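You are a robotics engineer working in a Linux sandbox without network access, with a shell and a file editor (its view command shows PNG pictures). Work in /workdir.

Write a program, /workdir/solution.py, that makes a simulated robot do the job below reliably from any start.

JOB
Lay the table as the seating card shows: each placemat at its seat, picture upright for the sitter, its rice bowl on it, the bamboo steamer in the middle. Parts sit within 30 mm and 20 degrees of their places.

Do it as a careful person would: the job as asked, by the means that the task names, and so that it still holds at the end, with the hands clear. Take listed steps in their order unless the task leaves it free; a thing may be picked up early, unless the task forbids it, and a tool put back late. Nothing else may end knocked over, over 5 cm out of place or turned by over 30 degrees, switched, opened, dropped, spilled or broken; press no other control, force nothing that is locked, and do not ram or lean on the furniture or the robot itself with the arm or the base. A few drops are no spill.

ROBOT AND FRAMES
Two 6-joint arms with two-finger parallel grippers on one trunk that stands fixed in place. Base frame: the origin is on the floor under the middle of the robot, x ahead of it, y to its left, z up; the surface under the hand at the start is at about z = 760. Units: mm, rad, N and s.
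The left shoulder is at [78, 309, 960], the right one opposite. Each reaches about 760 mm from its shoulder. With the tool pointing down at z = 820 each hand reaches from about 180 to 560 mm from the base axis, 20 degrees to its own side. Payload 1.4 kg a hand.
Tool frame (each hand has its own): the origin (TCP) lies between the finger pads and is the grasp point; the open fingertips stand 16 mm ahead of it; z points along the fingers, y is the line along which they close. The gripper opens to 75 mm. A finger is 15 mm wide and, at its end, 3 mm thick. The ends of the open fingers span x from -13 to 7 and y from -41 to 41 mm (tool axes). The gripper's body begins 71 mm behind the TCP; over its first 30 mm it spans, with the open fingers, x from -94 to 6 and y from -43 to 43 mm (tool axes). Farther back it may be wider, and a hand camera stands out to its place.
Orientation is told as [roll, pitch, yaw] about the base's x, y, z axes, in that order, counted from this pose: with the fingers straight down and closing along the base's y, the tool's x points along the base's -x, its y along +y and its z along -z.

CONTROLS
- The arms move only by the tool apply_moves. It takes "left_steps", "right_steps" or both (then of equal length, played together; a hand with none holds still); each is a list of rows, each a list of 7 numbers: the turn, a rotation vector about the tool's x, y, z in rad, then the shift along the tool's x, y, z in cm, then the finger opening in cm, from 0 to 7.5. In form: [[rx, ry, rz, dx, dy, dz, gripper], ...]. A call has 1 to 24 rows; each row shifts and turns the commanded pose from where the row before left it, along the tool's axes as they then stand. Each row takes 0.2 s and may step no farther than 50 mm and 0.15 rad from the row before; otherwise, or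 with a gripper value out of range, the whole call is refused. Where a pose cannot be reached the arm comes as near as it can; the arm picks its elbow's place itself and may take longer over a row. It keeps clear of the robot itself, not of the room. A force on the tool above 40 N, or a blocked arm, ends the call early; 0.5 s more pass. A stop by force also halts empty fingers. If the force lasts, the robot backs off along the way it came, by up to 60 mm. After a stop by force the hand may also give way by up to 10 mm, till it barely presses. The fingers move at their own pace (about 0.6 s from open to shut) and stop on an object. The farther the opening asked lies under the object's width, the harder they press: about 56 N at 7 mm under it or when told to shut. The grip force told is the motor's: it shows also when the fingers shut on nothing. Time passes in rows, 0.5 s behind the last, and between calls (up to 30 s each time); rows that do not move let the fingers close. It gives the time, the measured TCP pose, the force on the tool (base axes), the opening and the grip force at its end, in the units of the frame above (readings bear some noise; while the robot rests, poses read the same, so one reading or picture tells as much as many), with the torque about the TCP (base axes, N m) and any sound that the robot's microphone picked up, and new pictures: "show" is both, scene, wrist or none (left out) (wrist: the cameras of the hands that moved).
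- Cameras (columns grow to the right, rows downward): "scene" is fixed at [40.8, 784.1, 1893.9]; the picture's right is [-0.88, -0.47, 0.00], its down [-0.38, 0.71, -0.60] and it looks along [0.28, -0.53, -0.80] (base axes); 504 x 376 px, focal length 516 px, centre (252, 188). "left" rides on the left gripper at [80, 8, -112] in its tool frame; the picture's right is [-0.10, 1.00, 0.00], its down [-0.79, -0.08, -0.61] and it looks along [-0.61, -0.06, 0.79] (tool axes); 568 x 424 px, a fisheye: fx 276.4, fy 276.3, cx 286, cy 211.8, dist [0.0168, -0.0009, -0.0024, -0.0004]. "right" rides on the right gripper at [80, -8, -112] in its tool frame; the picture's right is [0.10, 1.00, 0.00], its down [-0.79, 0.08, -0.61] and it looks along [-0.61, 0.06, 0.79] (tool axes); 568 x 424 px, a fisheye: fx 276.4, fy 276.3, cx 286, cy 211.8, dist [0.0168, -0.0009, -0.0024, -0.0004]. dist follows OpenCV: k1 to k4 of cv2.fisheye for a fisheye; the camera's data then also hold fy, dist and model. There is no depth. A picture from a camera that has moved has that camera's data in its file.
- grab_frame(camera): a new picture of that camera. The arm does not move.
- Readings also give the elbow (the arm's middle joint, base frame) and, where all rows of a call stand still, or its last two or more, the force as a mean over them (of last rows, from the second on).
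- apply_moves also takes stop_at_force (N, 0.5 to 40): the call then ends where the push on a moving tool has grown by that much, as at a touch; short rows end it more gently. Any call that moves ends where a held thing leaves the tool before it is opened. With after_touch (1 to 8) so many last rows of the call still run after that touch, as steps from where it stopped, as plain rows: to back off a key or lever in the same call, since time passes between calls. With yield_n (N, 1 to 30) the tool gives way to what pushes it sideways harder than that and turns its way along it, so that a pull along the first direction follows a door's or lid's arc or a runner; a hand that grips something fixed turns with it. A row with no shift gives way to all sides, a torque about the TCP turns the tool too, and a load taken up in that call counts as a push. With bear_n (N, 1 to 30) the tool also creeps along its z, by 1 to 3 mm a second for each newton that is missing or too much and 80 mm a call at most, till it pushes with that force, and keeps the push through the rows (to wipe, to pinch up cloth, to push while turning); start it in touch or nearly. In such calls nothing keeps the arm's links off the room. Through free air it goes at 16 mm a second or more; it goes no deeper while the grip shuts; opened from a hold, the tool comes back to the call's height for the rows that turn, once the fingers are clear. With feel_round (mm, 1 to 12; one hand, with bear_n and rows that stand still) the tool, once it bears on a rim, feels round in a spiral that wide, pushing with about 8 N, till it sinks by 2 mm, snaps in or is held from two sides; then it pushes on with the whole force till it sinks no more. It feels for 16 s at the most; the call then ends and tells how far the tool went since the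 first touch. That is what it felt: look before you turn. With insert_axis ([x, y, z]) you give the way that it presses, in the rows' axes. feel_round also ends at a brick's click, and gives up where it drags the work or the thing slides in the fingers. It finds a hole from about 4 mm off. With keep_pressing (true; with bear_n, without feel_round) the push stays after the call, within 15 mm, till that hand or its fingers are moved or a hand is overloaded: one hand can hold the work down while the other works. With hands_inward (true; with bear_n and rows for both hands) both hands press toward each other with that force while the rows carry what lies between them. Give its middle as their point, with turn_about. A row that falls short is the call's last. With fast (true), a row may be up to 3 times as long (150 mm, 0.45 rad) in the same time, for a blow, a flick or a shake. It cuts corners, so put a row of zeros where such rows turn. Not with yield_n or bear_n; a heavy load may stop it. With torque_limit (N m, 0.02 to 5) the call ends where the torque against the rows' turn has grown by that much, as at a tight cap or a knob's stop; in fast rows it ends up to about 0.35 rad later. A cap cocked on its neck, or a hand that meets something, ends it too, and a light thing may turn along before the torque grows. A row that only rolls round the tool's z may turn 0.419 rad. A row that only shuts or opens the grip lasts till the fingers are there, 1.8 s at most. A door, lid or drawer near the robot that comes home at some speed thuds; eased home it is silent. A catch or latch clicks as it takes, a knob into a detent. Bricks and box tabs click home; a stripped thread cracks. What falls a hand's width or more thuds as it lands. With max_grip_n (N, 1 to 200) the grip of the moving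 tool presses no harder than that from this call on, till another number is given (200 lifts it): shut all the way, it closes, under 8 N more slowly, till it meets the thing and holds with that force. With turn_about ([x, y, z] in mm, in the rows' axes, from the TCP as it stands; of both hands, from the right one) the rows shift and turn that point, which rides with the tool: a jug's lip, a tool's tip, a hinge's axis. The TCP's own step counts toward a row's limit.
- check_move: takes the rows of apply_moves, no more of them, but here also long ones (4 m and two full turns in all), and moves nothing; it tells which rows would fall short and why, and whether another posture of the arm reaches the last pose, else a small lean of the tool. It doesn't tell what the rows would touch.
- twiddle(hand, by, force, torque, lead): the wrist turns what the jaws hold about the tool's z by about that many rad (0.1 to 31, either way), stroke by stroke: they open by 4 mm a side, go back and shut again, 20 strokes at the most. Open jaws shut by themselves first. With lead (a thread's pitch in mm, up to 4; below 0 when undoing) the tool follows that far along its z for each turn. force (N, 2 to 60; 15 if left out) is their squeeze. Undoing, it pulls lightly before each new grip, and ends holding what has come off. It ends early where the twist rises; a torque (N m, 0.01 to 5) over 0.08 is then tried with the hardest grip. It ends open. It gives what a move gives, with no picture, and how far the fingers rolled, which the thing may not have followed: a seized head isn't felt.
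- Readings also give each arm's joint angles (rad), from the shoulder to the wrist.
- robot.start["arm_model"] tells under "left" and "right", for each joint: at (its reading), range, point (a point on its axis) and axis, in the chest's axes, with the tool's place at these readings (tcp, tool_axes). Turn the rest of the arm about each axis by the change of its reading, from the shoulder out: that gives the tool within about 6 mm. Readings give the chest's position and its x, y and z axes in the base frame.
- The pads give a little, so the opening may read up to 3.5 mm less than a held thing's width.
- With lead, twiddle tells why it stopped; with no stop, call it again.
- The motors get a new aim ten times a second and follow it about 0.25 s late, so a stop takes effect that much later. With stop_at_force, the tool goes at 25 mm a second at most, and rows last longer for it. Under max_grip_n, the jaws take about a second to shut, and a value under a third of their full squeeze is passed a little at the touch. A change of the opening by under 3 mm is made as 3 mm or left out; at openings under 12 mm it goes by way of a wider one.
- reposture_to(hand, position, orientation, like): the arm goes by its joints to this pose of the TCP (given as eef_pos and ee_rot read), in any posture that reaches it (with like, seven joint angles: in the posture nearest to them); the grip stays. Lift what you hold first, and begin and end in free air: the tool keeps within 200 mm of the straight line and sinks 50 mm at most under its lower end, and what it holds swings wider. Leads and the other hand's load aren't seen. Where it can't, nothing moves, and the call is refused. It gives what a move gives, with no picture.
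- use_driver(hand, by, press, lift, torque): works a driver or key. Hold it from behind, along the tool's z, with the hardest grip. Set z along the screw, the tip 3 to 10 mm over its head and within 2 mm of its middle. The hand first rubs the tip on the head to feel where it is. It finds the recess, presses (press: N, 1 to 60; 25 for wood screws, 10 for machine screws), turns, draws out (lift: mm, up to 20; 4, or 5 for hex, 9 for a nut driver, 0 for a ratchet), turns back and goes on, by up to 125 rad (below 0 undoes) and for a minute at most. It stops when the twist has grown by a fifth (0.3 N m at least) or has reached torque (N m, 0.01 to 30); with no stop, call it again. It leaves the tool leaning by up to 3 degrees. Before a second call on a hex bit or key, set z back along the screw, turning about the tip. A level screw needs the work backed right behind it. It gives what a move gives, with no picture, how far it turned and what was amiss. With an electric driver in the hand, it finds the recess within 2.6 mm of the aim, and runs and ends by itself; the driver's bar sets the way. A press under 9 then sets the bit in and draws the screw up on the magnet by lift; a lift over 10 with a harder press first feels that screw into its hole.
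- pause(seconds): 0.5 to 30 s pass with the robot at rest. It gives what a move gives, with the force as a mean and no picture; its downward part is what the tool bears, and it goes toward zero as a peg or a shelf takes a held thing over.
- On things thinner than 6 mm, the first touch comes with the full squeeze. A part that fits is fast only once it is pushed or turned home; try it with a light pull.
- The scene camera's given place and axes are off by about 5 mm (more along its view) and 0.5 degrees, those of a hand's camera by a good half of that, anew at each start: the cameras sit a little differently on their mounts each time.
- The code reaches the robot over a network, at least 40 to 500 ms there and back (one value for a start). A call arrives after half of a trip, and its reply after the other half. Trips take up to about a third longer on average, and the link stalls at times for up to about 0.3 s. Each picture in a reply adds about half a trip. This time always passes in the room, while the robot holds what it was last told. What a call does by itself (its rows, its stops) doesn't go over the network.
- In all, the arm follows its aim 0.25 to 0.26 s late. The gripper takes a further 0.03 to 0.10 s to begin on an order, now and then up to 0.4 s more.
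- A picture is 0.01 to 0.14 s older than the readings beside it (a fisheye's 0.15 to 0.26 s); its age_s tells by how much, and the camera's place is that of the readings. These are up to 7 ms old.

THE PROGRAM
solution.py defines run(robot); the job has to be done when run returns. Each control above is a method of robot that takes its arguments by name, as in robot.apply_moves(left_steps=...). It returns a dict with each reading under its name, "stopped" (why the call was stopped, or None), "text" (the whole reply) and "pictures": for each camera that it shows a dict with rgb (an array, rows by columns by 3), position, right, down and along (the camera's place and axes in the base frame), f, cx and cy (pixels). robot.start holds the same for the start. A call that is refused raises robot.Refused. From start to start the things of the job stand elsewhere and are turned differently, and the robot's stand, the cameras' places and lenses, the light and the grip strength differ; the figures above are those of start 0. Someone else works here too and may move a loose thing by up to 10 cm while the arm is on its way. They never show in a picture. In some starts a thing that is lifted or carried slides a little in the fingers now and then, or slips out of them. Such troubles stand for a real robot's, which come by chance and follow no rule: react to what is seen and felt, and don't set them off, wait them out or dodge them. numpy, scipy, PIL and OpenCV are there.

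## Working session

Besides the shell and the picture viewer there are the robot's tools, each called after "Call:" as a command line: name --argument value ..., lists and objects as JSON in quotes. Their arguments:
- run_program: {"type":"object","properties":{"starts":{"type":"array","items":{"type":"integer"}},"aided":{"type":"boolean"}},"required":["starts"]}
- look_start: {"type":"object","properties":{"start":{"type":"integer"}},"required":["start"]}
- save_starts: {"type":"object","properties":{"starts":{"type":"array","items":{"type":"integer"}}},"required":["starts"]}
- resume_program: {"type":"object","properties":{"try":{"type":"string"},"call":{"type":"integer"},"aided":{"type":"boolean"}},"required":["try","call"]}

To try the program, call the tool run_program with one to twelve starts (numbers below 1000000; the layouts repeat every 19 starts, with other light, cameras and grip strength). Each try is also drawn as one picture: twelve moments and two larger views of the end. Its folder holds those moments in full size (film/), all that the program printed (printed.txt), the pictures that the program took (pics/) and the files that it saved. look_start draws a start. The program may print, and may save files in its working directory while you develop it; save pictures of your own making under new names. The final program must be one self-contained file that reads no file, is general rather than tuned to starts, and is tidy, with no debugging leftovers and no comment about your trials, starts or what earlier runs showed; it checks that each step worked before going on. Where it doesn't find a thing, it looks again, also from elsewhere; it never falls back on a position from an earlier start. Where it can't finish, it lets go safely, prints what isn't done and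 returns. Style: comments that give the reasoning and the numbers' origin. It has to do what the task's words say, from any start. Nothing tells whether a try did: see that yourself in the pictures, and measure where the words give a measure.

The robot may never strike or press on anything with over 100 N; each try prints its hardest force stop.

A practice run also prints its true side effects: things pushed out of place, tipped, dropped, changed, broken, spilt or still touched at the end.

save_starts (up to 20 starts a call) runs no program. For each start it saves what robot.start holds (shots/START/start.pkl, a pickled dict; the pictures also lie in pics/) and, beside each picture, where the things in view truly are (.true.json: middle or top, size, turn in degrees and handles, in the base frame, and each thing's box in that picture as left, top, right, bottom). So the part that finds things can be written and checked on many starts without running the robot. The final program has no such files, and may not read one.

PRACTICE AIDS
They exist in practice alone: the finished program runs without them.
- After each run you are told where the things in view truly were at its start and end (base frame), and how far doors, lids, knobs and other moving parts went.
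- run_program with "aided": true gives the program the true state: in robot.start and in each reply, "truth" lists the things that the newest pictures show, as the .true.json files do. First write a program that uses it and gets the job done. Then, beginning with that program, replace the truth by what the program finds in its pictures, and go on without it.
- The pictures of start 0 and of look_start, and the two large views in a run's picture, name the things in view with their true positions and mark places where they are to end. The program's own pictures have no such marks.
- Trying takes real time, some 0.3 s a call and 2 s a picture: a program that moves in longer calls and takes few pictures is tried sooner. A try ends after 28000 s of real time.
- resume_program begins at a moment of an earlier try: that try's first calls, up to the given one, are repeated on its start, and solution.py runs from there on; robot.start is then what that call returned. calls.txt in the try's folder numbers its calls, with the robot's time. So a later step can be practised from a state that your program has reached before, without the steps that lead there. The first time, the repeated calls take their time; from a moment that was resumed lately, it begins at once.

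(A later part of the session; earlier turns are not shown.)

View /tmp/v.png

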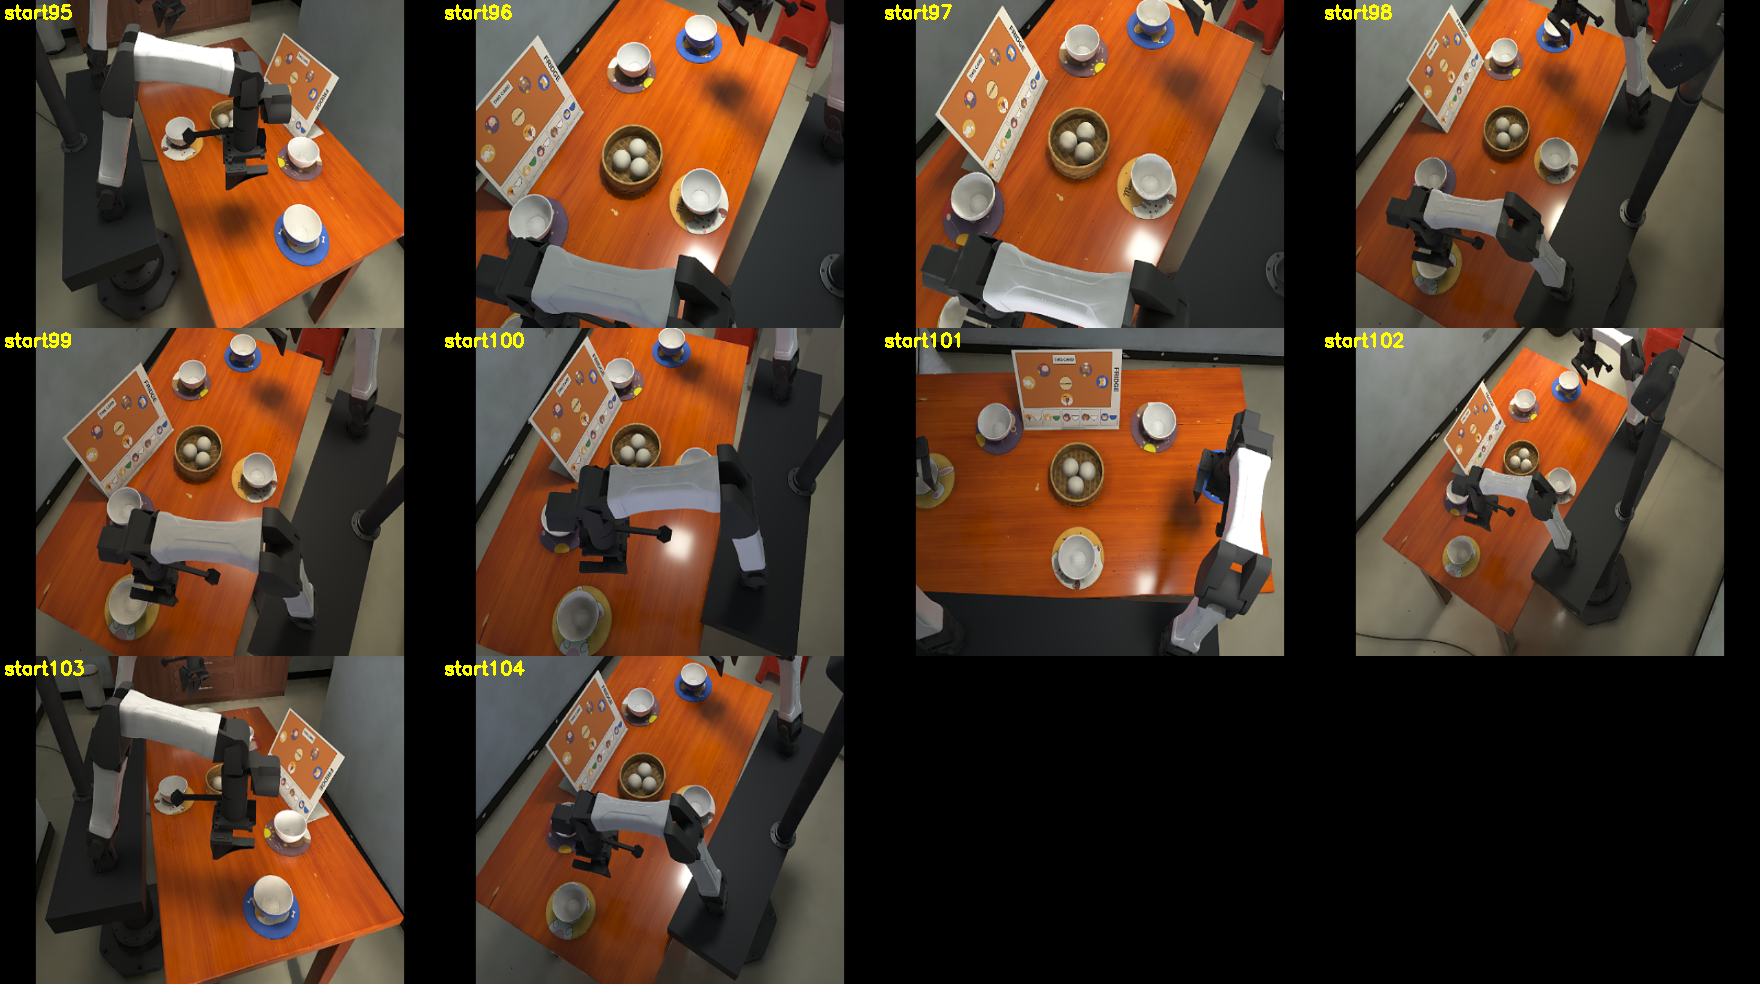

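Call:
run_program --starts '[105,106,107,108,109,110,111,112,113]' --aided false

```text
start 105: the program ran to its end; ended at 1366 s after 788 calls; force stops 0; side effects: none; picture: runs/043_start105/film.png
truly, at the start (base frame, mm): cat placemat middle [504.0, -110.0, 762.0], turned -20.0 degrees; rice bowl middle [267.0, 176.0, 789.0], turned -82.0 degrees; rabbit placemat middle [532.0, 79.0, 766.0], turned -150.0 degrees; rice bowl middle [266.0, 371.0, 789.0], turned -37.0 degrees; pink bear placemat middle [541.0, 81.0, 762.0], turned 95.0 degrees; rice bowl middle [494.0, 301.0, 789.0], turned -95.0 degrees; brown bear placemat middle [485.0, -30.0, 770.0], turned -158.0 degrees; rice bowl middle [264.0, -513.0, 789.0], turned -104.0 degrees; dog placemat middle [523.0, -94.0, 766.0], turned 55.0 degrees; rice bowl middle [270.0, -301.0, 789.0], turned 121.0 degrees; bamboo steamer middle [512.0, -362.0, 786.0], turned 144.0 degrees
truly, at the end (base frame, mm): cat placemat middle [285.0, -30.0, 762.0], turned -80.0 degrees; rice bowl middle [273.0, -34.0, 793.0], turned -104.0 degrees; rabbit placemat middle [478.0, 475.0, 762.0], turned 173.0 degrees; rice bowl middle [478.0, 468.0, 793.0], turned -118.0 degrees; pink bear placemat middle [645.0, 264.0, 762.0], turned 96.0 degrees; rice bowl middle [644.0, 256.0, 793.0], turned -22.0 degrees; brown bear placemat middle [673.0, -281.0, 762.0], turned 102.0 degrees; rice bowl middle [671.0, -288.0, 793.0], turned 40.0 degrees; dog placemat middle [550.0, -508.0, 762.0], turned -6.0 degrees; rice bowl middle [217.0, -307.0, 789.0], turned 99.0 degrees; bamboo steamer middle [496.0, -20.0, 786.0], turned -83.0 degrees
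Next: park a bowl, [492. 299.] to [298. 320.]
Next: park a steamer, [ 510. -367.] to [ 306. -340.]
Next: park a steamer, [ 360. -312.] to [ 305. -320.]
Could not park a steamer: right arm: out of reach
Next: park a steamer, [ 362. -279.] to [ 302. -280.]
Could not park a steamer: right arm: stopped in row 2 (right hand): the held thing left the tool; the commanded pose is now the measured one
Next: park a steamer, [ 361. -320.] to [ 305. -320.]
Next: park a steamer, [ 362. -324.] to [ 305. -330.]
Could not park a steamer: right arm: stopped in row 2 (right hand): the held thing left the tool; the commanded pose is now the measured one
Next: park a steamer, [ 362. -319.] to [ 305. -320.]
Next: park a steamer, [ 360. -354.] to [ 306. -340.]
Next: park a steamer, [ 359. -338.] to [ 306. -340.]
Could not park a steamer: right arm: stopped in row 4 (right hand): the held thing left the tool; the commanded pose is now the measured one
Next: park a steamer, [ 357. -326.] to [ 305. -330.]
Next: park a steamer, [ 359. -304.] to [ 304. -310.]
Next: park a steamer, [ 357. -276.] to [ 302. -280.]
Could not park a steamer: right arm: out of reach
Next: peel a mat off, [483. -29.] to [346.   8.]
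Next: peel a mat off, [449. -27.] to [375.  15.]
Next: peel a mat off, [400.  -9.] to [350.   7.]
Next: skim a mat off, [532.  80.] to [510. 111.]
Next: skim a mat off, [531.  83.] to [509. 114.]
Next: peel a mat off, [501. 126.] to [479. 279.]
Next: drag a mat to its seat, [477. 276.] to [479. 473.]
Next: drag a mat to its seat, [532.  92.] to [645. 262.]
Next: drag a mat to its seat, [463. 463.] to [479. 473.]
Next: peel a mat off, [522. -93.] to [542.  80.]
Next: peel a mat off, [549. -91.] to [ 604. -277.]
Next: drag a mat to its seat, [ 616. -293.] to [ 535. -512.]
Next: drag a mat aside, [356.  13.] to [451.  99.]
Next: drag a mat to its seat, [ 502. -112.] to [368. -34.]
Next: turn a mat, [340. -22.] to [278. -31.]
Next: turn a mat, [289. -35.] to [306.  10.]
Next: drag a mat to its seat, [304.   9.] to [279. -33.]
Next: drag a mat to its seat, [481. 116.] to [ 622. -319.]
Next: drag a mat to its seat, [ 619. -320.] to [ 670. -295.]
Next: set a bowl in its place, [ 262. -516.] to [ 672. -287.]
Next: set a bowl in its place, [285. 320.] to [644. 260.]
Next: set a bowl in its place, [215. 411.] to [478. 471.]
Next: set a bowl in its place, [267. 177.] to [281. -32.]
Next: set a steamer in its place, [ 335. -227.] to [499. -21.]
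Not done: 1 bowl not found

start 106: the program ran to its end; ended at 998 s after 535 calls; force stops 0; side effects: none; picture: runs/043_start106/film.png
truly, at the start (base frame, mm): cat placemat middle [445.0, -45.0, 762.0], turned -48.0 degrees; rice bowl middle [241.0, 168.0, 789.0], turned -86.0 degrees; rabbit placemat middle [558.0, 109.0, 766.0], turned -178.0 degrees; rice bowl middle [284.0, 408.0, 789.0], turned -71.0 degrees; pink bear placemat middle [567.0, 106.0, 762.0], turned 67.0 degrees; rice bowl middle [477.0, 332.0, 789.0], turned -49.0 degrees; brown bear placemat middle [465.0, 35.0, 770.0], turned 174.0 degrees; rice bowl middle [280.0, -462.0, 789.0], turned -145.0 degrees; dog placemat middle [469.0, -40.0, 766.0], turned 27.0 degrees; rice bowl middle [251.0, -249.0, 789.0], turned -123.0 degrees; bamboo steamer middle [503.0, -383.0, 786.0], turned -151.0 degrees
truly, at the end (base frame, mm): cat placemat middle [281.0, -18.0, 762.0], turned -87.0 degrees; rice bowl middle [283.0, -9.0, 793.0], turned -104.0 degrees; rabbit placemat middle [479.0, 480.0, 762.0], turned -172.0 degrees; rice bowl middle [475.0, 480.0, 793.0], turned -101.0 degrees; pink bear placemat middle [647.0, 273.0, 762.0], turned 86.0 degrees; rice bowl middle [645.0, 275.0, 793.0], turned -140.0 degrees; brown bear placemat middle [679.0, -275.0, 762.0], turned 86.0 degrees; rice bowl middle [675.0, -268.0, 793.0], turned 90.0 degrees; dog placemat middle [535.0, -518.0, 762.0], turned 5.0 degrees; rice bowl middle [534.0, -514.0, 793.0], turned -120.0 degrees; bamboo steamer middle [495.0, -6.0, 786.0], turned 169.0 degrees
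Next: park a bowl, [ 280. -460.] to [ 340. -360.]
Next: park a steamer, [ 506. -381.] to [ 320. -522.]
Next: park a bowl, [477. 332.] to [334. 270.]
Next: peel a mat off, [472.  29.] to [398. 103.]
Next: peel a mat off, [387.  96.] to [397. 129.]
Next: peel a mat off, [470. -44.] to [ 564. -157.]
Next: peel a mat off, [538. -73.] to [ 573. -202.]
Next: drag a mat to its seat, [ 584. -206.] to [ 538. -506.]
Next: drag a mat aside, [447. -48.] to [503. -61.]
Next: drag a mat to its seat, [395. 124.] to [ 459. -246.]
Next: drag a mat to its seat, [ 464. -248.] to [ 679. -279.]
Next: skim a mat off, [511. -62.] to [531. -95.]
Next: drag a mat to its seat, [511. -63.] to [281. -23.]
Next: turn a mat, [284.  -3.] to [293. -63.]
Next: drag a mat to its seat, [295. -62.] to [281. -23.]
Next: skim a mat off, [563. 105.] to [579. 141.]
Next: peel a mat off, [599. 199.] to [567. 318.]
Next: drag a mat to its seat, [572. 317.] to [482. 484.]
Next: drag a mat to its seat, [577. 137.] to [649. 273.]
Next: drag a mat to its seat, [667. 263.] to [649. 273.]
Next: set a bowl in its place, [ 336. -347.] to [ 678. -277.]
Next: set a bowl in its place, [336. 268.] to [649. 272.]
Next: set a bowl in its place, [ 253. -247.] to [ 537. -511.]
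Could not set a bowl in its place: right arm: stopped in row 7 (right hand): the held thing left the tool; the commanded pose is now the measured one
Next: set a bowl in its place, [ 344. -315.] to [ 536. -511.]
Next: set a bowl in its place, [286. 410.] to [481. 483.]
Next: set a bowl in its place, [243. 165.] to [281. -23.]
Next: set a steamer in its place, [ 321. -526.] to [502. -12.]
The table is laid.

start 107: the program ran to its end; ended at 841 s after 502 calls; force stops 0; side effects: none; picture: runs/043_start107/film.png
truly, at the start (base frame, mm): cat placemat middle [442.0, -167.0, 762.0], turned -30.0 degrees; rice bowl middle [265.0, 167.0, 789.0], turned -26.0 degrees; rabbit placemat middle [502.0, 14.0, 766.0], turned -160.0 degrees; rice bowl middle [309.0, 369.0, 789.0], turned -87.0 degrees; pink bear placemat middle [511.0, 15.0, 762.0], turned 85.0 degrees; rice bowl middle [509.0, 233.0, 789.0], turned 157.0 degrees; brown bear placemat middle [437.0, -85.0, 770.0], turned -168.0 degrees; rice bowl middle [275.0, -548.0, 789.0], turned 144.0 degrees; dog placemat middle [463.0, -154.0, 766.0], turned 45.0 degrees; rice bowl middle [261.0, -271.0, 789.0], turned 79.0 degrees; bamboo steamer middle [512.0, -414.0, 786.0], turned 109.0 degrees
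truly, at the end (base frame, mm): cat placemat middle [285.0, -83.0, 762.0], turned -87.0 degrees; rice bowl middle [286.0, -74.0, 793.0], turned -20.0 degrees; rabbit placemat middle [479.0, 432.0, 762.0], turned -176.0 degrees; rice bowl middle [471.0, 430.0, 793.0], turned -94.0 degrees; pink bear placemat middle [651.0, 240.0, 762.0], turned 88.0 degrees; rice bowl middle [643.0, 233.0, 793.0], turned 22.0 degrees; brown bear placemat middle [682.0, -331.0, 762.0], turned 90.0 degrees; rice bowl middle [672.0, -331.0, 793.0], turned -53.0 degrees; dog placemat middle [536.0, -561.0, 762.0], turned -6.0 degrees; rice bowl middle [534.0, -558.0, 793.0], turned 142.0 degrees; bamboo steamer middle [501.0, -70.0, 786.0], turned 53.0 degrees
Next: park a bowl, [507. 232.] to [202. 469.]
Next: park a bowl, [ 270. -549.] to [ 288. -608.]
Next: park a steamer, [ 511. -412.] to [ 317. -436.]
Next: ease the card off a seat
Next: ease the card off a seat
Next: peel a mat off, [429. -73.] to [339. -21.]
Next: peel a mat off, [343. -32.] to [311.  -5.]
Next: skim a mat off, [495.  25.] to [474.  58.]
Next: peel a mat off, [458.  92.] to [433. 254.]
Next: drag a mat to its seat, [442. 262.] to [475. 431.]
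Next: drag a mat to its seat, [482.  67.] to [644. 240.]
Next: drag a mat to its seat, [655. 238.] to [644. 240.]
Next: peel a mat off, [ 458. -148.] to [ 590. -248.]
Next: drag a mat to its seat, [ 599. -238.] to [ 535. -555.]
Next: drag a mat aside, [319. -17.] to [428.  42.]
Next: drag a mat to its seat, [ 439. -165.] to [ 342. -118.]
Next: drag a mat to its seat, [ 374. -136.] to [277. -75.]
Next: drag a mat to its seat, [446.  50.] to [ 614. -305.]
Next: turn a mat, [ 607. -332.] to [ 525. -233.]
Next: drag a mat to its seat, [ 519. -233.] to [ 675. -328.]
Next: set a bowl in its place, [ 290. -600.] to [ 677. -330.]
Next: set a bowl in its place, [ 665. -328.] to [ 677. -330.]
Next: set a bowl in its place, [210. 471.] to [645. 230.]
Next: set a bowl in its place, [ 258. -274.] to [ 534. -558.]
Next: set a bowl in its place, [306. 367.] to [475. 431.]
Next: set a bowl in its place, [260. 162.] to [279. -80.]
Next: set a steamer in its place, [ 312. -432.] to [497. -63.]
Did not set a steamer in its place: something is not where it was seen
The table is laid.

start 108: the program ran to its end; ended at 1172 s after 675 calls; force stops 0; side effects: none; picture: runs/043_start108/film.png
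truly, at the start (base frame, mm): cat placemat middle [507.0, -172.0, 762.0], turned -19.0 degrees; rice bowl middle [255.0, 169.0, 789.0], turned -91.0 degrees; rabbit placemat middle [532.0, 17.0, 766.0], turned -149.0 degrees; rice bowl middle [251.0, 345.0, 789.0], turned 129.0 degrees; pink bear placemat middle [541.0, 20.0, 762.0], turned 96.0 degrees; rice bowl middle [504.0, 270.0, 789.0], turned -121.0 degrees; brown bear placemat middle [487.0, -92.0, 770.0], turned -157.0 degrees; rice bowl middle [321.0, -561.0, 789.0], turned 82.0 degrees; dog placemat middle [526.0, -156.0, 766.0], turned 56.0 degrees; rice bowl middle [317.0, -281.0, 789.0], turned 95.0 degrees; bamboo steamer middle [552.0, -415.0, 786.0], turned -131.0 degrees
truly, at the end (base frame, mm): cat placemat middle [282.0, -76.0, 762.0], turned -86.0 degrees; rice bowl middle [280.0, -75.0, 793.0], turned -115.0 degrees; rabbit placemat middle [477.0, 431.0, 762.0], turned -172.0 degrees; rice bowl middle [478.0, 429.0, 793.0], turned 81.0 degrees; pink bear placemat middle [652.0, 220.0, 762.0], turned 96.0 degrees; rice bowl middle [650.0, 219.0, 793.0], turned 129.0 degrees; brown bear placemat middle [678.0, -336.0, 762.0], turned 99.0 degrees; rice bowl middle [680.0, -336.0, 793.0], turned -101.0 degrees; dog placemat middle [543.0, -557.0, 762.0], turned 2.0 degrees; rice bowl middle [539.0, -568.0, 793.0], turned 134.0 degrees; bamboo steamer middle [506.0, -57.0, 786.0], turned -25.0 degrees
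Next: park a bowl, [511. 264.] to [332. 474.]
Next: park a bowl, [ 328. -561.] to [ 297. -420.]
Next: park a steamer, [ 558. -418.] to [ 347. -587.]
Next: peel a mat off, [490. -81.] to [361. -47.]
Next: peel a mat off, [402. -62.] to [361. -50.]
Next: peel a mat off, [ 533. -161.] to [ 595. -186.]
Next: peel a mat off, [ 561. -141.] to [ 616. -215.]
Next: peel a mat off, [ 628. -172.] to [ 606. -344.]
Next: drag a mat to its seat, [ 613. -346.] to [ 544. -561.]
Next: drag a mat to its seat, [ 544. -598.] to [ 544. -561.]
Next: turn a mat, [ 546. -554.] to [ 523. -506.]
Next: drag a mat to its seat, [ 528. -510.] to [ 544. -561.]
Next: skim a mat off, [542.   8.] to [523.  42.]
Next: peel a mat off, [524.  43.] to [496. 160.]
Next: peel a mat off, [473.  61.] to [436. 199.]
Next: drag a mat to its seat, [457. 203.] to [483. 429.]
Next: drag a mat to its seat, [542.  23.] to [650. 219.]
Next: drag a mat to its seat, [654. 232.] to [650. 219.]
Next: turn a mat, [477. 432.] to [526. 416.]
Next: drag a mat to its seat, [529. 418.] to [483. 429.]
Next: drag a mat aside, [373. -21.] to [461.  11.]
Next: drag a mat to its seat, [ 513. -180.] to [ 324. -107.]
Next: drag a mat to its seat, [ 398. -103.] to [284. -80.]
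Next: drag a mat to its seat, [468.  51.] to [ 608. -325.]
Next: turn a mat, [ 727. -342.] to [ 581. -312.]
Next: turn a mat, [ 583. -305.] to [ 532. -165.]
Next: drag a mat to its seat, [ 533. -156.] to [ 685. -333.]
Next: set a bowl in its place, [ 308. -423.] to [ 684. -337.]
Next: set a bowl in its place, [ 686. -350.] to [ 684. -337.]
Next: set a bowl in its place, [332. 474.] to [654. 218.]
Next: set a bowl in its place, [666. 210.] to [654. 218.]
Next: set a bowl in its place, [ 324. -283.] to [ 547. -560.]
Next: set a bowl in its place, [256. 340.] to [482. 428.]
Next: set a bowl in its place, [260. 170.] to [286. -78.]
Next: set a bowl in its place, [277. -87.] to [286. -78.]
Next: set a bowl in its place, [291. -96.] to [282. -63.]
Next: set a bowl in its place, [284. -64.] to [284. -81.]
Next: set a steamer in its place, [ 340. -594.] to [506. -67.]
The table is laid.

start 109: the program ran to its end; ended at 1186 s after 679 calls; force stops 0; side effects: none; picture: runs/043_start109/film.png
truly, at the start (base frame, mm): cat placemat middle [484.0, -139.0, 762.0], turned -25.0 degrees; rice bowl middle [254.0, 133.0, 789.0], turned 175.0 degrees; rabbit placemat middle [529.0, 46.0, 766.0], turned -155.0 degrees; rice bowl middle [255.0, 330.0, 789.0], turned -62.0 degrees; pink bear placemat middle [538.0, 47.0, 762.0], turned 90.0 degrees; rice bowl middle [412.0, 243.0, 789.0], turned 3.0 degrees; brown bear placemat middle [472.0, -58.0, 770.0], turned -163.0 degrees; rice bowl middle [299.0, -541.0, 789.0], turned 10.0 degrees; dog placemat middle [504.0, -125.0, 766.0], turned 50.0 degrees; rice bowl middle [272.0, -249.0, 789.0], turned -90.0 degrees; bamboo steamer middle [485.0, -401.0, 786.0], turned 177.0 degrees
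truly, at the end (base frame, mm): cat placemat middle [278.0, -59.0, 762.0], turned -85.0 degrees; rice bowl middle [277.0, -72.0, 793.0], turned 146.0 degrees; rabbit placemat middle [476.0, 428.0, 762.0], turned -171.0 degrees; rice bowl middle [469.0, 434.0, 793.0], turned -54.0 degrees; pink bear placemat middle [641.0, 217.0, 762.0], turned 96.0 degrees; rice bowl middle [631.0, 224.0, 793.0], turned -70.0 degrees; brown bear placemat middle [669.0, -333.0, 762.0], turned 91.0 degrees; rice bowl middle [681.0, -338.0, 793.0], turned 162.0 degrees; dog placemat middle [537.0, -559.0, 762.0], turned -3.0 degrees; rice bowl middle [530.0, -550.0, 793.0], turned -26.0 degrees; bamboo steamer middle [497.0, -67.0, 786.0], turned 166.0 degrees
Next: park a bowl, [408. 248.] to [315. 468.]
Next: park a bowl, [ 291. -541.] to [ 284. -605.]
Next: park a steamer, [ 480. -400.] to [ 314. -423.]
Next: ease the card off a seat
Next: peel a mat off, [466. -51.] to [392.  -8.]
Next: peel a mat off, [399. -18.] to [344.  -3.]
Next: skim a mat off, [525.  53.] to [503.  85.]
Next: peel a mat off, [486. 114.] to [465. 248.]
Next: drag a mat to its seat, [521.  72.] to [645. 222.]
Next: drag a mat to its seat, [470. 258.] to [479. 434.]
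Next: peel a mat off, [ 498. -121.] to [ 618. -205.]
Next: peel a mat off, [ 630. -196.] to [ 610. -270.]
Next: drag a mat to its seat, [ 623. -273.] to [ 532. -557.]
Next: turn a mat, [ 536. -560.] to [ 499. -523.]
Next: drag a mat to its seat, [ 497. -521.] to [ 532. -557.]
Next: drag a mat aside, [ 481. -137.] to [ 450. -165.]
Next: drag a mat to its seat, [348.  -1.] to [575. -21.]
Next: drag a mat to its seat, [555. -21.] to [ 618. -298.]
Next: turn a mat, [ 625. -281.] to [ 549. -330.]
Next: drag a mat to its seat, [ 541. -328.] to [ 667. -331.]
Next: turn a mat, [ 442. -165.] to [325. -82.]
Next: drag a mat to its seat, [321. -87.] to [275. -73.]
Next: set a bowl in its place, [ 274. -597.] to [ 670. -331.]
Next: set a bowl in its place, [ 656. -327.] to [ 670. -331.]
Next: set a bowl in its place, [ 656. -326.] to [ 683. -336.]
Next: set a bowl in its place, [311. 457.] to [642. 219.]
Next: set a bowl in its place, [ 266. -246.] to [ 531. -558.]
Next: set a bowl in its place, [252. 332.] to [477. 432.]
Next: set a bowl in its place, [464. 424.] to [476. 431.]
Next: set a bowl in its place, [465. 422.] to [488. 441.]
Next: set a bowl in its place, [492. 434.] to [473. 438.]
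Next: set a bowl in its place, [250. 123.] to [279. -80.]
Next: park a bowl, [283. -72.] to [274. 116.]
Next: drag a mat to its seat, [284. -92.] to [275. -73.]
Next: set a bowl in its place, [267. 109.] to [275. -74.]
Next: set a steamer in its place, [ 306. -419.] to [497. -62.]
Next: park a bowl, [269. -43.] to [294. 127.]
Next: set a bowl in its place, [297. 121.] to [275. -72.]
Next: park a bowl, [268. -71.] to [ 274. -255.]
Next: set a bowl in its place, [ 273. -253.] to [273. -65.]
The table is laid.

start 110: the program ran to its end; ended at 1042 s after 583 calls; force stops 0; side effects: none; picture: runs/043_start110/film.png
truly, at the start (base frame, mm): cat placemat middle [492.0, -117.0, 762.0], turned -30.0 degrees; rice bowl middle [317.0, 156.0, 789.0], turned -7.0 degrees; rabbit placemat middle [552.0, 64.0, 766.0], turned -160.0 degrees; rice bowl middle [311.0, 320.0, 789.0], turned 96.0 degrees; pink bear placemat middle [561.0, 65.0, 762.0], turned 85.0 degrees; rice bowl middle [472.0, 262.0, 789.0], turned -93.0 degrees; brown bear placemat middle [487.0, -35.0, 770.0], turned -168.0 degrees; rice bowl middle [385.0, -467.0, 789.0], turned -89.0 degrees; dog placemat middle [513.0, -104.0, 766.0], turned 45.0 degrees; rice bowl middle [306.0, -242.0, 789.0], turned -76.0 degrees; bamboo steamer middle [567.0, -337.0, 786.0], turned 91.0 degrees
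truly, at the end (base frame, mm): cat placemat middle [330.0, -23.0, 762.0], turned -94.0 degrees; rice bowl middle [329.0, -15.0, 793.0], turned -29.0 degrees; rabbit placemat middle [529.0, 481.0, 762.0], turned 175.0 degrees; rice bowl middle [520.0, 489.0, 793.0], turned 176.0 degrees; pink bear placemat middle [698.0, 272.0, 762.0], turned 93.0 degrees; rice bowl middle [693.0, 268.0, 793.0], turned 174.0 degrees; brown bear placemat middle [722.0, -291.0, 762.0], turned 92.0 degrees; rice bowl middle [720.0, -282.0, 793.0], turned -64.0 degrees; dog placemat middle [586.0, -510.0, 762.0], turned -2.0 degrees; rice bowl middle [575.0, -512.0, 793.0], turned -5.0 degrees; bamboo steamer middle [546.0, -14.0, 786.0], turned -4.0 degrees
Next: park a bowl, [ 385. -466.] to [ 386. -363.]
Next: park a steamer, [ 563. -335.] to [ 366. -524.]
Could not park a steamer: right arm: stopped in row 4 (right hand): the held thing left the tool; the commanded pose is now the measured one
Next: park a steamer, [ 550. -323.] to [ 366. -524.]
Next: park a bowl, [467. 261.] to [331. 466.]
Next: ease the card off a seat
Next: ease the card off a seat
Next: peel a mat off, [481. -33.] to [390.  19.]
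Next: peel a mat off, [390.  15.] to [356.  16.]
Next: skim a mat off, [549.  67.] to [527. 100.]
Next: peel a mat off, [502. 141.] to [475. 302.]
Next: drag a mat to its seat, [525. 119.] to [689. 273.]
Next: drag a mat to its seat, [673. 255.] to [689. 273.]
Next: drag a mat to its seat, [474. 296.] to [520. 483.]
Next: peel a mat off, [ 507. -101.] to [ 598. -205.]
Next: peel a mat off, [ 614. -205.] to [ 594. -278.]
Next: drag a mat to its seat, [ 616. -289.] to [ 585. -505.]
Next: turn a mat, [ 588. -520.] to [ 553. -472.]
Next: drag a mat to its seat, [ 548. -470.] to [ 585. -505.]
Next: drag a mat aside, [ 490. -118.] to [ 432. -149.]
Next: drag a mat to its seat, [357.  27.] to [589. -85.]
Next: drag a mat to its seat, [574. -80.] to [ 631. -309.]
Next: turn a mat, [ 639. -318.] to [ 552. -301.]
Next: drag a mat to its seat, [ 531. -345.] to [ 668. -324.]
Next: drag a mat to its seat, [ 671. -325.] to [ 717. -292.]
Next: drag a mat to its seat, [ 420. -150.] to [323. -26.]
Next: drag a mat to its seat, [338. -35.] to [323. -26.]
Next: set a bowl in its place, [ 384. -348.] to [ 721. -284.]
Next: set a bowl in its place, [331. 462.] to [691. 273.]
Next: set a bowl in its place, [ 302. -239.] to [ 584. -506.]
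Next: set a bowl in its place, [304. 319.] to [520. 483.]
Next: set a bowl in its place, [516. 470.] to [521. 483.]
Next: set a bowl in its place, [311. 157.] to [324. -24.]
Next: set a bowl in its place, [323. -12.] to [324. -25.]
Next: set a steamer in its place, [ 365. -514.] to [545. -12.]
The table is laid.

start 111: the program ran to its end; ended at 1496 s after 755 calls; force stops 0; side effects: none; picture: runs/043_start111/film.png
truly, at the start (base frame, mm): cat placemat middle [438.0, -112.0, 762.0], turned -18.0 degrees; rice bowl middle [259.0, 187.0, 789.0], turned -176.0 degrees; rabbit placemat middle [460.0, 77.0, 766.0], turned -148.0 degrees; rice bowl middle [254.0, 398.0, 789.0], turned 140.0 degrees; pink bear placemat middle [468.0, 80.0, 762.0], turned 97.0 degrees; rice bowl middle [459.0, 338.0, 789.0], turned 164.0 degrees; brown bear placemat middle [416.0, -33.0, 770.0], turned -156.0 degrees; rice bowl middle [364.0, -535.0, 789.0], turned -170.0 degrees; dog placemat middle [456.0, -96.0, 766.0], turned 57.0 degrees; rice bowl middle [255.0, -256.0, 789.0], turned -95.0 degrees; bamboo steamer middle [499.0, -340.0, 786.0], turned 173.0 degrees
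truly, at the end (base frame, mm): cat placemat middle [285.0, -42.0, 762.0], turned -78.0 degrees; rice bowl middle [275.0, -37.0, 793.0], turned 163.0 degrees; rabbit placemat middle [474.0, 474.0, 762.0], turned -173.0 degrees; rice bowl middle [468.0, 476.0, 793.0], turned 94.0 degrees; pink bear placemat middle [644.0, 263.0, 762.0], turned 93.0 degrees; rice bowl middle [642.0, 271.0, 793.0], turned 35.0 degrees; brown bear placemat middle [668.0, -273.0, 762.0], turned 96.0 degrees; rice bowl middle [667.0, -285.0, 793.0], turned 158.0 degrees; dog placemat middle [538.0, -501.0, 762.0], turned -6.0 degrees; rice bowl middle [526.0, -499.0, 793.0], turned -6.0 degrees; bamboo steamer middle [500.0, -24.0, 786.0], turned 53.0 degrees
Next: park a bowl, [460. 335.] to [327. 521.]
Next: park a bowl, [ 250. -256.] to [ 265. -203.]
Next: park a steamer, [ 494. -344.] to [ 314. -371.]
Could not park a steamer: the fingers missed the steamer's rim
Next: park a steamer, [ 552. -331.] to [ 314. -371.]
Next: ease the card off a seat
Next: ease the card off a seat
Next: peel a mat off, [413. -28.] to [340.  -8.]
Next: peel a mat off, [362. -27.] to [323.  -9.]
Next: skim a mat off, [455.  84.] to [440. 102.]
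Next: drag a mat to its seat, [422. 112.] to [478. 474.]
Next: peel a mat off, [319. -15.] to [321.  37.]
Next: peel a mat off, [451. -93.] to [ 604. -156.]
Next: drag a mat to its seat, [ 611. -152.] to [ 531. -513.]
Next: drag a mat to its seat, [ 545. -513.] to [ 531. -513.]
Next: drag a mat aside, [ 433. -107.] to [ 412. -145.]
Next: drag a mat to its seat, [325.  24.] to [520.   5.]
Next: drag a mat to its seat, [511.  36.] to [ 599. -200.]
Next: drag a mat to its seat, [ 589. -202.] to [ 612. -256.]
Next: turn a mat, [ 613. -252.] to [ 531. -309.]
Next: drag a mat to its seat, [ 520. -312.] to [ 660. -285.]
Next: drag a mat to its seat, [ 658. -274.] to [ 662. -285.]
Next: skim a mat off, [ 408. -152.] to [ 396. -115.]
Next: drag a mat to its seat, [ 407. -153.] to [357. -72.]
Next: drag a mat to its seat, [ 390. -114.] to [275. -30.]
Next: drag a mat to its seat, [285. -45.] to [275. -30.]
Next: drag a mat to its seat, [470. 449.] to [478. 474.]
Next: park a bowl, [327. 518.] to [207. 515.]
Next: skim a mat off, [475. 472.] to [493. 437.]
Next: peel a mat off, [521. 400.] to [558. 262.]
Next: peel a mat off, [548. 326.] to [555. 237.]
Next: drag a mat aside, [577. 237.] to [453. 227.]
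Next: drag a mat to its seat, [506. 413.] to [645. 264.]
Next: drag a mat to its seat, [635. 253.] to [645. 264.]
Next: drag a mat to its seat, [459. 233.] to [478. 474.]
Next: set a bowl in its place, [ 356. -540.] to [ 667. -283.]
Next: set a bowl in its place, [ 658. -296.] to [ 668. -283.]
Next: set a bowl in its place, [209. 515.] to [643. 262.]
Next: set a bowl in its place, [634. 270.] to [643. 262.]
Next: set a bowl in its place, [ 264. -214.] to [ 530. -510.]
Next: set a bowl in its place, [ 511. -513.] to [ 530. -510.]
Next: set a bowl in its place, [255. 394.] to [476. 471.]
Next: set a bowl in its place, [257. 188.] to [278. -36.]
Next: set a steamer in its place, [ 311. -376.] to [497. -19.]
The table is laid.

start 112: the program ran to its end; ended at 1209 s after 694 calls; force stops 0; side effects: none; picture: runs/043_start112/film.png
truly, at the start (base frame, mm): cat placemat middle [531.0, -143.0, 762.0], turned -11.0 degrees; rice bowl middle [248.0, 173.0, 789.0], turned -90.0 degrees; rabbit placemat middle [528.0, 48.0, 766.0], turned -141.0 degrees; rice bowl middle [269.0, 324.0, 789.0], turned 79.0 degrees; pink bear placemat middle [536.0, 51.0, 762.0], turned 104.0 degrees; rice bowl middle [418.0, 259.0, 789.0], turned 7.0 degrees; brown bear placemat middle [499.0, -67.0, 770.0], turned -149.0 degrees; rice bowl middle [244.0, -537.0, 789.0], turned 145.0 degrees; dog placemat middle [547.0, -124.0, 766.0], turned 64.0 degrees; rice bowl middle [278.0, -263.0, 789.0], turned -171.0 degrees; bamboo steamer middle [536.0, -434.0, 786.0], turned -153.0 degrees
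truly, at the end (base frame, mm): cat placemat middle [274.0, -81.0, 762.0], turned -82.0 degrees; rice bowl middle [271.0, -73.0, 793.0], turned -96.0 degrees; rabbit placemat middle [472.0, 444.0, 762.0], turned -178.0 degrees; rice bowl middle [465.0, 440.0, 793.0], turned 51.0 degrees; pink bear placemat middle [641.0, 219.0, 762.0], turned 90.0 degrees; rice bowl middle [638.0, 222.0, 793.0], turned -81.0 degrees; brown bear placemat middle [688.0, -332.0, 762.0], turned 99.0 degrees; rice bowl middle [684.0, -334.0, 793.0], turned -103.0 degrees; dog placemat middle [534.0, -553.0, 762.0], turned 5.0 degrees; rice bowl middle [522.0, -558.0, 793.0], turned 127.0 degrees; bamboo steamer middle [499.0, -70.0, 786.0], turned -62.0 degrees
Next: park a steamer, [ 531. -440.] to [ 333. -408.]
Next: park a bowl, [416. 257.] to [307. 461.]
Next: ease the card off a seat
Next: ease the card off a seat
Next: peel a mat off, [497. -81.] to [351. -42.]
Next: park a bowl, [ 274. -283.] to [ 364. -607.]
Next: park a bowl, [ 358. -598.] to [ 395. -625.]
Next: park a bowl, [ 239. -540.] to [ 263. -583.]
Next: park a steamer, [ 336. -401.] to [ 303. -410.]
Next: drag a mat to its seat, [369. -31.] to [ 502. -350.]
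Next: drag a mat to its seat, [ 500. -334.] to [ 674. -336.]
Next: drag a mat to its seat, [524.  35.] to [478. 428.]
Next: peel a mat off, [ 542. -118.] to [473.  42.]
Next: peel a mat off, [569. -62.] to [539.  48.]
Next: skim a mat off, [561. -27.] to [581. -60.]
Next: peel a mat off, [561. -26.] to [546.  43.]
Next: drag a mat to its seat, [564.  42.] to [ 335. -200.]
Next: drag a mat to its seat, [ 317. -225.] to [ 494. -379.]
Next: drag a mat to its seat, [ 506. -406.] to [ 532. -562.]
Next: turn a mat, [ 551. -569.] to [ 509. -499.]
Next: drag a mat to its seat, [ 497. -517.] to [ 532. -562.]
Next: skim a mat off, [ 545. -145.] to [ 536. -107.]
Next: drag a mat to its seat, [ 547. -153.] to [ 397. -112.]
Next: drag a mat to its seat, [ 400. -119.] to [275. -79.]
Next: drag a mat to its seat, [454. 388.] to [478. 428.]
Next: skim a mat off, [474. 420.] to [488. 383.]
Next: peel a mat off, [513. 323.] to [548. 195.]
Next: drag a mat aside, [550. 199.] to [463. 169.]
Next: drag a mat to its seat, [495. 370.] to [646. 219.]
Next: drag a mat to its seat, [478. 171.] to [478. 428.]
Next: set a bowl in its place, [ 254. -578.] to [ 679. -337.]
Next: set a bowl in its place, [ 665. -340.] to [ 678. -337.]
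Next: set a bowl in its place, [311. 451.] to [643. 215.]
Next: set a bowl in its place, [ 388. -623.] to [ 530. -560.]
Next: set a bowl in its place, [267. 322.] to [475. 435.]
Did not set a bowl in its place: something is not where it was seen
Next: set a bowl in its place, [238.  89.] to [273. -82.]
Next: set a steamer in its place, [ 298. -403.] to [497. -68.]
Did not set a steamer in its place: something is not where it was seen
The table is laid.

start 113: the program ran to its end; ended at 1224 s after 565 calls; force stops 0; side effects: none; picture: runs/043_start113/film.png
truly, at the start (base frame, mm): cat placemat middle [453.0, 18.0, 762.0], turned -41.0 degrees; rice bowl middle [257.0, 245.0, 789.0], turned 116.0 degrees; rabbit placemat middle [545.0, 185.0, 766.0], turned -171.0 degrees; rice bowl middle [281.0, 454.0, 789.0], turned -76.0 degrees; pink bear placemat middle [554.0, 184.0, 762.0], turned 74.0 degrees; rice bowl middle [481.0, 383.0, 789.0], turned -175.0 degrees; brown bear placemat middle [463.0, 99.0, 770.0], turned -179.0 degrees; rice bowl middle [318.0, -408.0, 789.0], turned -164.0 degrees; dog placemat middle [476.0, 26.0, 766.0], turned 34.0 degrees; rice bowl middle [311.0, -250.0, 789.0], turned -99.0 degrees; bamboo steamer middle [517.0, -301.0, 786.0], turned 83.0 degrees
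truly, at the end (base frame, mm): cat placemat middle [278.0, 22.0, 762.0], turned -82.0 degrees; rice bowl middle [276.0, 32.0, 793.0], turned 77.0 degrees; rabbit placemat middle [475.0, 524.0, 762.0], turned 177.0 degrees; rice bowl middle [473.0, 528.0, 793.0], turned -112.0 degrees; pink bear placemat middle [645.0, 321.0, 762.0], turned 87.0 degrees; rice bowl middle [643.0, 324.0, 793.0], turned 90.0 degrees; brown bear placemat middle [671.0, -226.0, 762.0], turned 102.0 degrees; rice bowl middle [670.0, -220.0, 793.0], turned 89.0 degrees; dog placemat middle [535.0, -457.0, 762.0], turned -6.0 degrees; rice bowl middle [531.0, -451.0, 793.0], turned -61.0 degrees; bamboo steamer middle [491.0, 44.0, 786.0], turned 28.0 degrees
Next: park a bowl, [480. 386.] to [316. 579.]
Next: park a bowl, [ 313. -407.] to [ 241. -127.]
Next: park a steamer, [ 514. -300.] to [ 321. -433.]
Next: ease the card off a seat
Next: peel a mat off, [461. 100.] to [400. 160.]
Next: peel a mat off, [406. 152.] to [460. 357.]
Next: peel a mat off, [472.  26.] to [567. -87.]
Next: peel a mat off, [544.  20.] to [ 565. -133.]
Next: drag a mat to its seat, [ 574. -138.] to [ 532. -455.]
Next: drag a mat to its seat, [ 546. -465.] to [ 532. -455.]
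Next: skim a mat off, [450.  17.] to [427.  49.]
Next: drag a mat to its seat, [450.  16.] to [271.  25.]
Next: turn a mat, [264.  29.] to [312.  18.]
Next: drag a mat to its seat, [316.  19.] to [271.  25.]
Next: skim a mat off, [541. 192.] to [549. 215.]
Next: skim a mat off, [563. 244.] to [561. 205.]
Next: peel a mat off, [566. 158.] to [470.  25.]
Next: drag a mat to its seat, [563. 190.] to [636. 325.]
Next: drag a mat to its seat, [634. 292.] to [636. 325.]
Next: drag a mat aside, [459.  36.] to [ 401. -117.]
Next: drag a mat to its seat, [450. 356.] to [586.  -6.]
Next: drag a mat to its seat, [592. -26.] to [ 660. -227.]
Next: drag a mat to its seat, [ 426. -102.] to [432. 352.]
Next: drag a mat to its seat, [429. 349.] to [469. 535.]
Next: set a bowl in its place, [ 241. -134.] to [ 669. -226.]
Next: set a bowl in its place, [320. 577.] to [639. 325.]
Next: set a bowl in its place, [ 305. -249.] to [ 531. -455.]
Next: set a bowl in its place, [274. 456.] to [469. 531.]
Next: set a bowl in its place, [251. 242.] to [271.  21.]
Next: set a steamer in its place, [ 313. -429.] to [492.  39.]
Could not set a steamer in its place: right arm: stopped in row 8 (right hand): the held thing left the tool; the commanded pose is now the measured one
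Next: set a steamer in its place, [ 326. -399.] to [492.  39.]
The table is laid.
```

```bash
cd /workdir; cat dev/check.py; cat dev/end042.txt; cmp solution.py dev/solution_042.py; wc solution.py; ls runs | tail -30
```

```text
"""End errors from pasted truth: per seat (mat x, y, yaw, its own bowl x, y), in the order cat rabbit pink brown dog; then the steamer."""
import sys,numpy as np
from final import CL,R,SEAT
for line in open(sys.argv[1]):
    v=np.array(line.split(),float); rows=dict(zip(('cat','rabbit','pink','brown','dog'),v[1:26].reshape(5,5))); st=v[26:28]
    c=CL[np.linalg.norm(CL-(rows['rabbit'][:2]+rows['dog'][:2])/2-(11,0),axis=1).argmin()]; out=[]; M=[]; B=[]; A=[]
    for k,r in rows.items():
        g=c+np.array(SEAT[k][0])@R; M.append(np.linalg.norm(r[:2]-g)); A.append(abs((r[2]-SEAT[k][1]+180)%360-180)); B.append(max(np.linalg.norm(r[3:]-g),np.linalg.norm(r[3:]-r[:2])))
    print(int(v[0]),'mats',np.round(M).astype(int),'deg',np.round(A).astype(int),'bowls',np.round(B).astype(int),'steamer to plan %.0f, to table centre %.0f'%(np.linalg.norm(st-c-np.array((-27,0))@R),np.linalg.norm(st-c)))
95 330 -28 -87 330 -18 532 478 -179 528 477 695 268 92 684 266 730 -271 89 729 -276 586 -510 0 577 -505 548 -14
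96 331 -23 -85 329 -25 528 489 -179 527 490 682 271 98 685 271 734 -281 100 726 -288 589 -507 0 587 -509 552 -17
97 333 -36 -85 326 -40 528 476 -171 527 479 701 288 97 698 269 727 -282 97 729 -279 589 -500 2 589 -502 557 -20
98 280 -75 -84 280 -69 478 425 -178 477 423 649 215 92 644 215 674 -331 94 670 -340 537 -556 6 530 -557 493 -66
99 335 -34 -81 326 -38 524 486 -172 521 485 674 278 95 684 272 741 -285 91 730 -285 597 -513 -1 596 -504 558 -17
100 280 18 -85 285 27 481 532 -173 481 531 648 320 93 646 318 667 -242 89 673 -235 528 -460 -5 528 -458 505 29
101 277 -26 -92 269 -28 479 492 -174 472 494 652 277 104 647 277 681 -278 92 673 -286 529 -508 -4 522 -513 508 -14
102 285 23 -97 281 24 483 529 -173 478 526 651 333 88 652 334 672 -225 95 670 -232 545 -458 -7 532 -462 503 32
103 272 29 -91 274 24 480 538 -178 477 534 652 331 85 638 332 669 -228 88 668 -235 529 -460 2 527 -460 497 41
104 285 21 -87 272 27 484 533 -173 479 526 652 328 100 648 321 681 -233 92 673 -223 537 -454 2 537 -449 500 39
  2014  14049 106931 solution.py
041_start62
041_start69
041_start70
041_start71
041_start72
041_start73
041_start74
041_start75
041_start76
041_start77
041_start80
042_start100
042_start101
042_start102
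042_start103
042_start104
042_start95
042_start96
042_start97
042_start98
042_start99
043_start105
043_start106
043_start107
043_start108
043_start109
043_start110
043_start111
043_start112
043_start113
```

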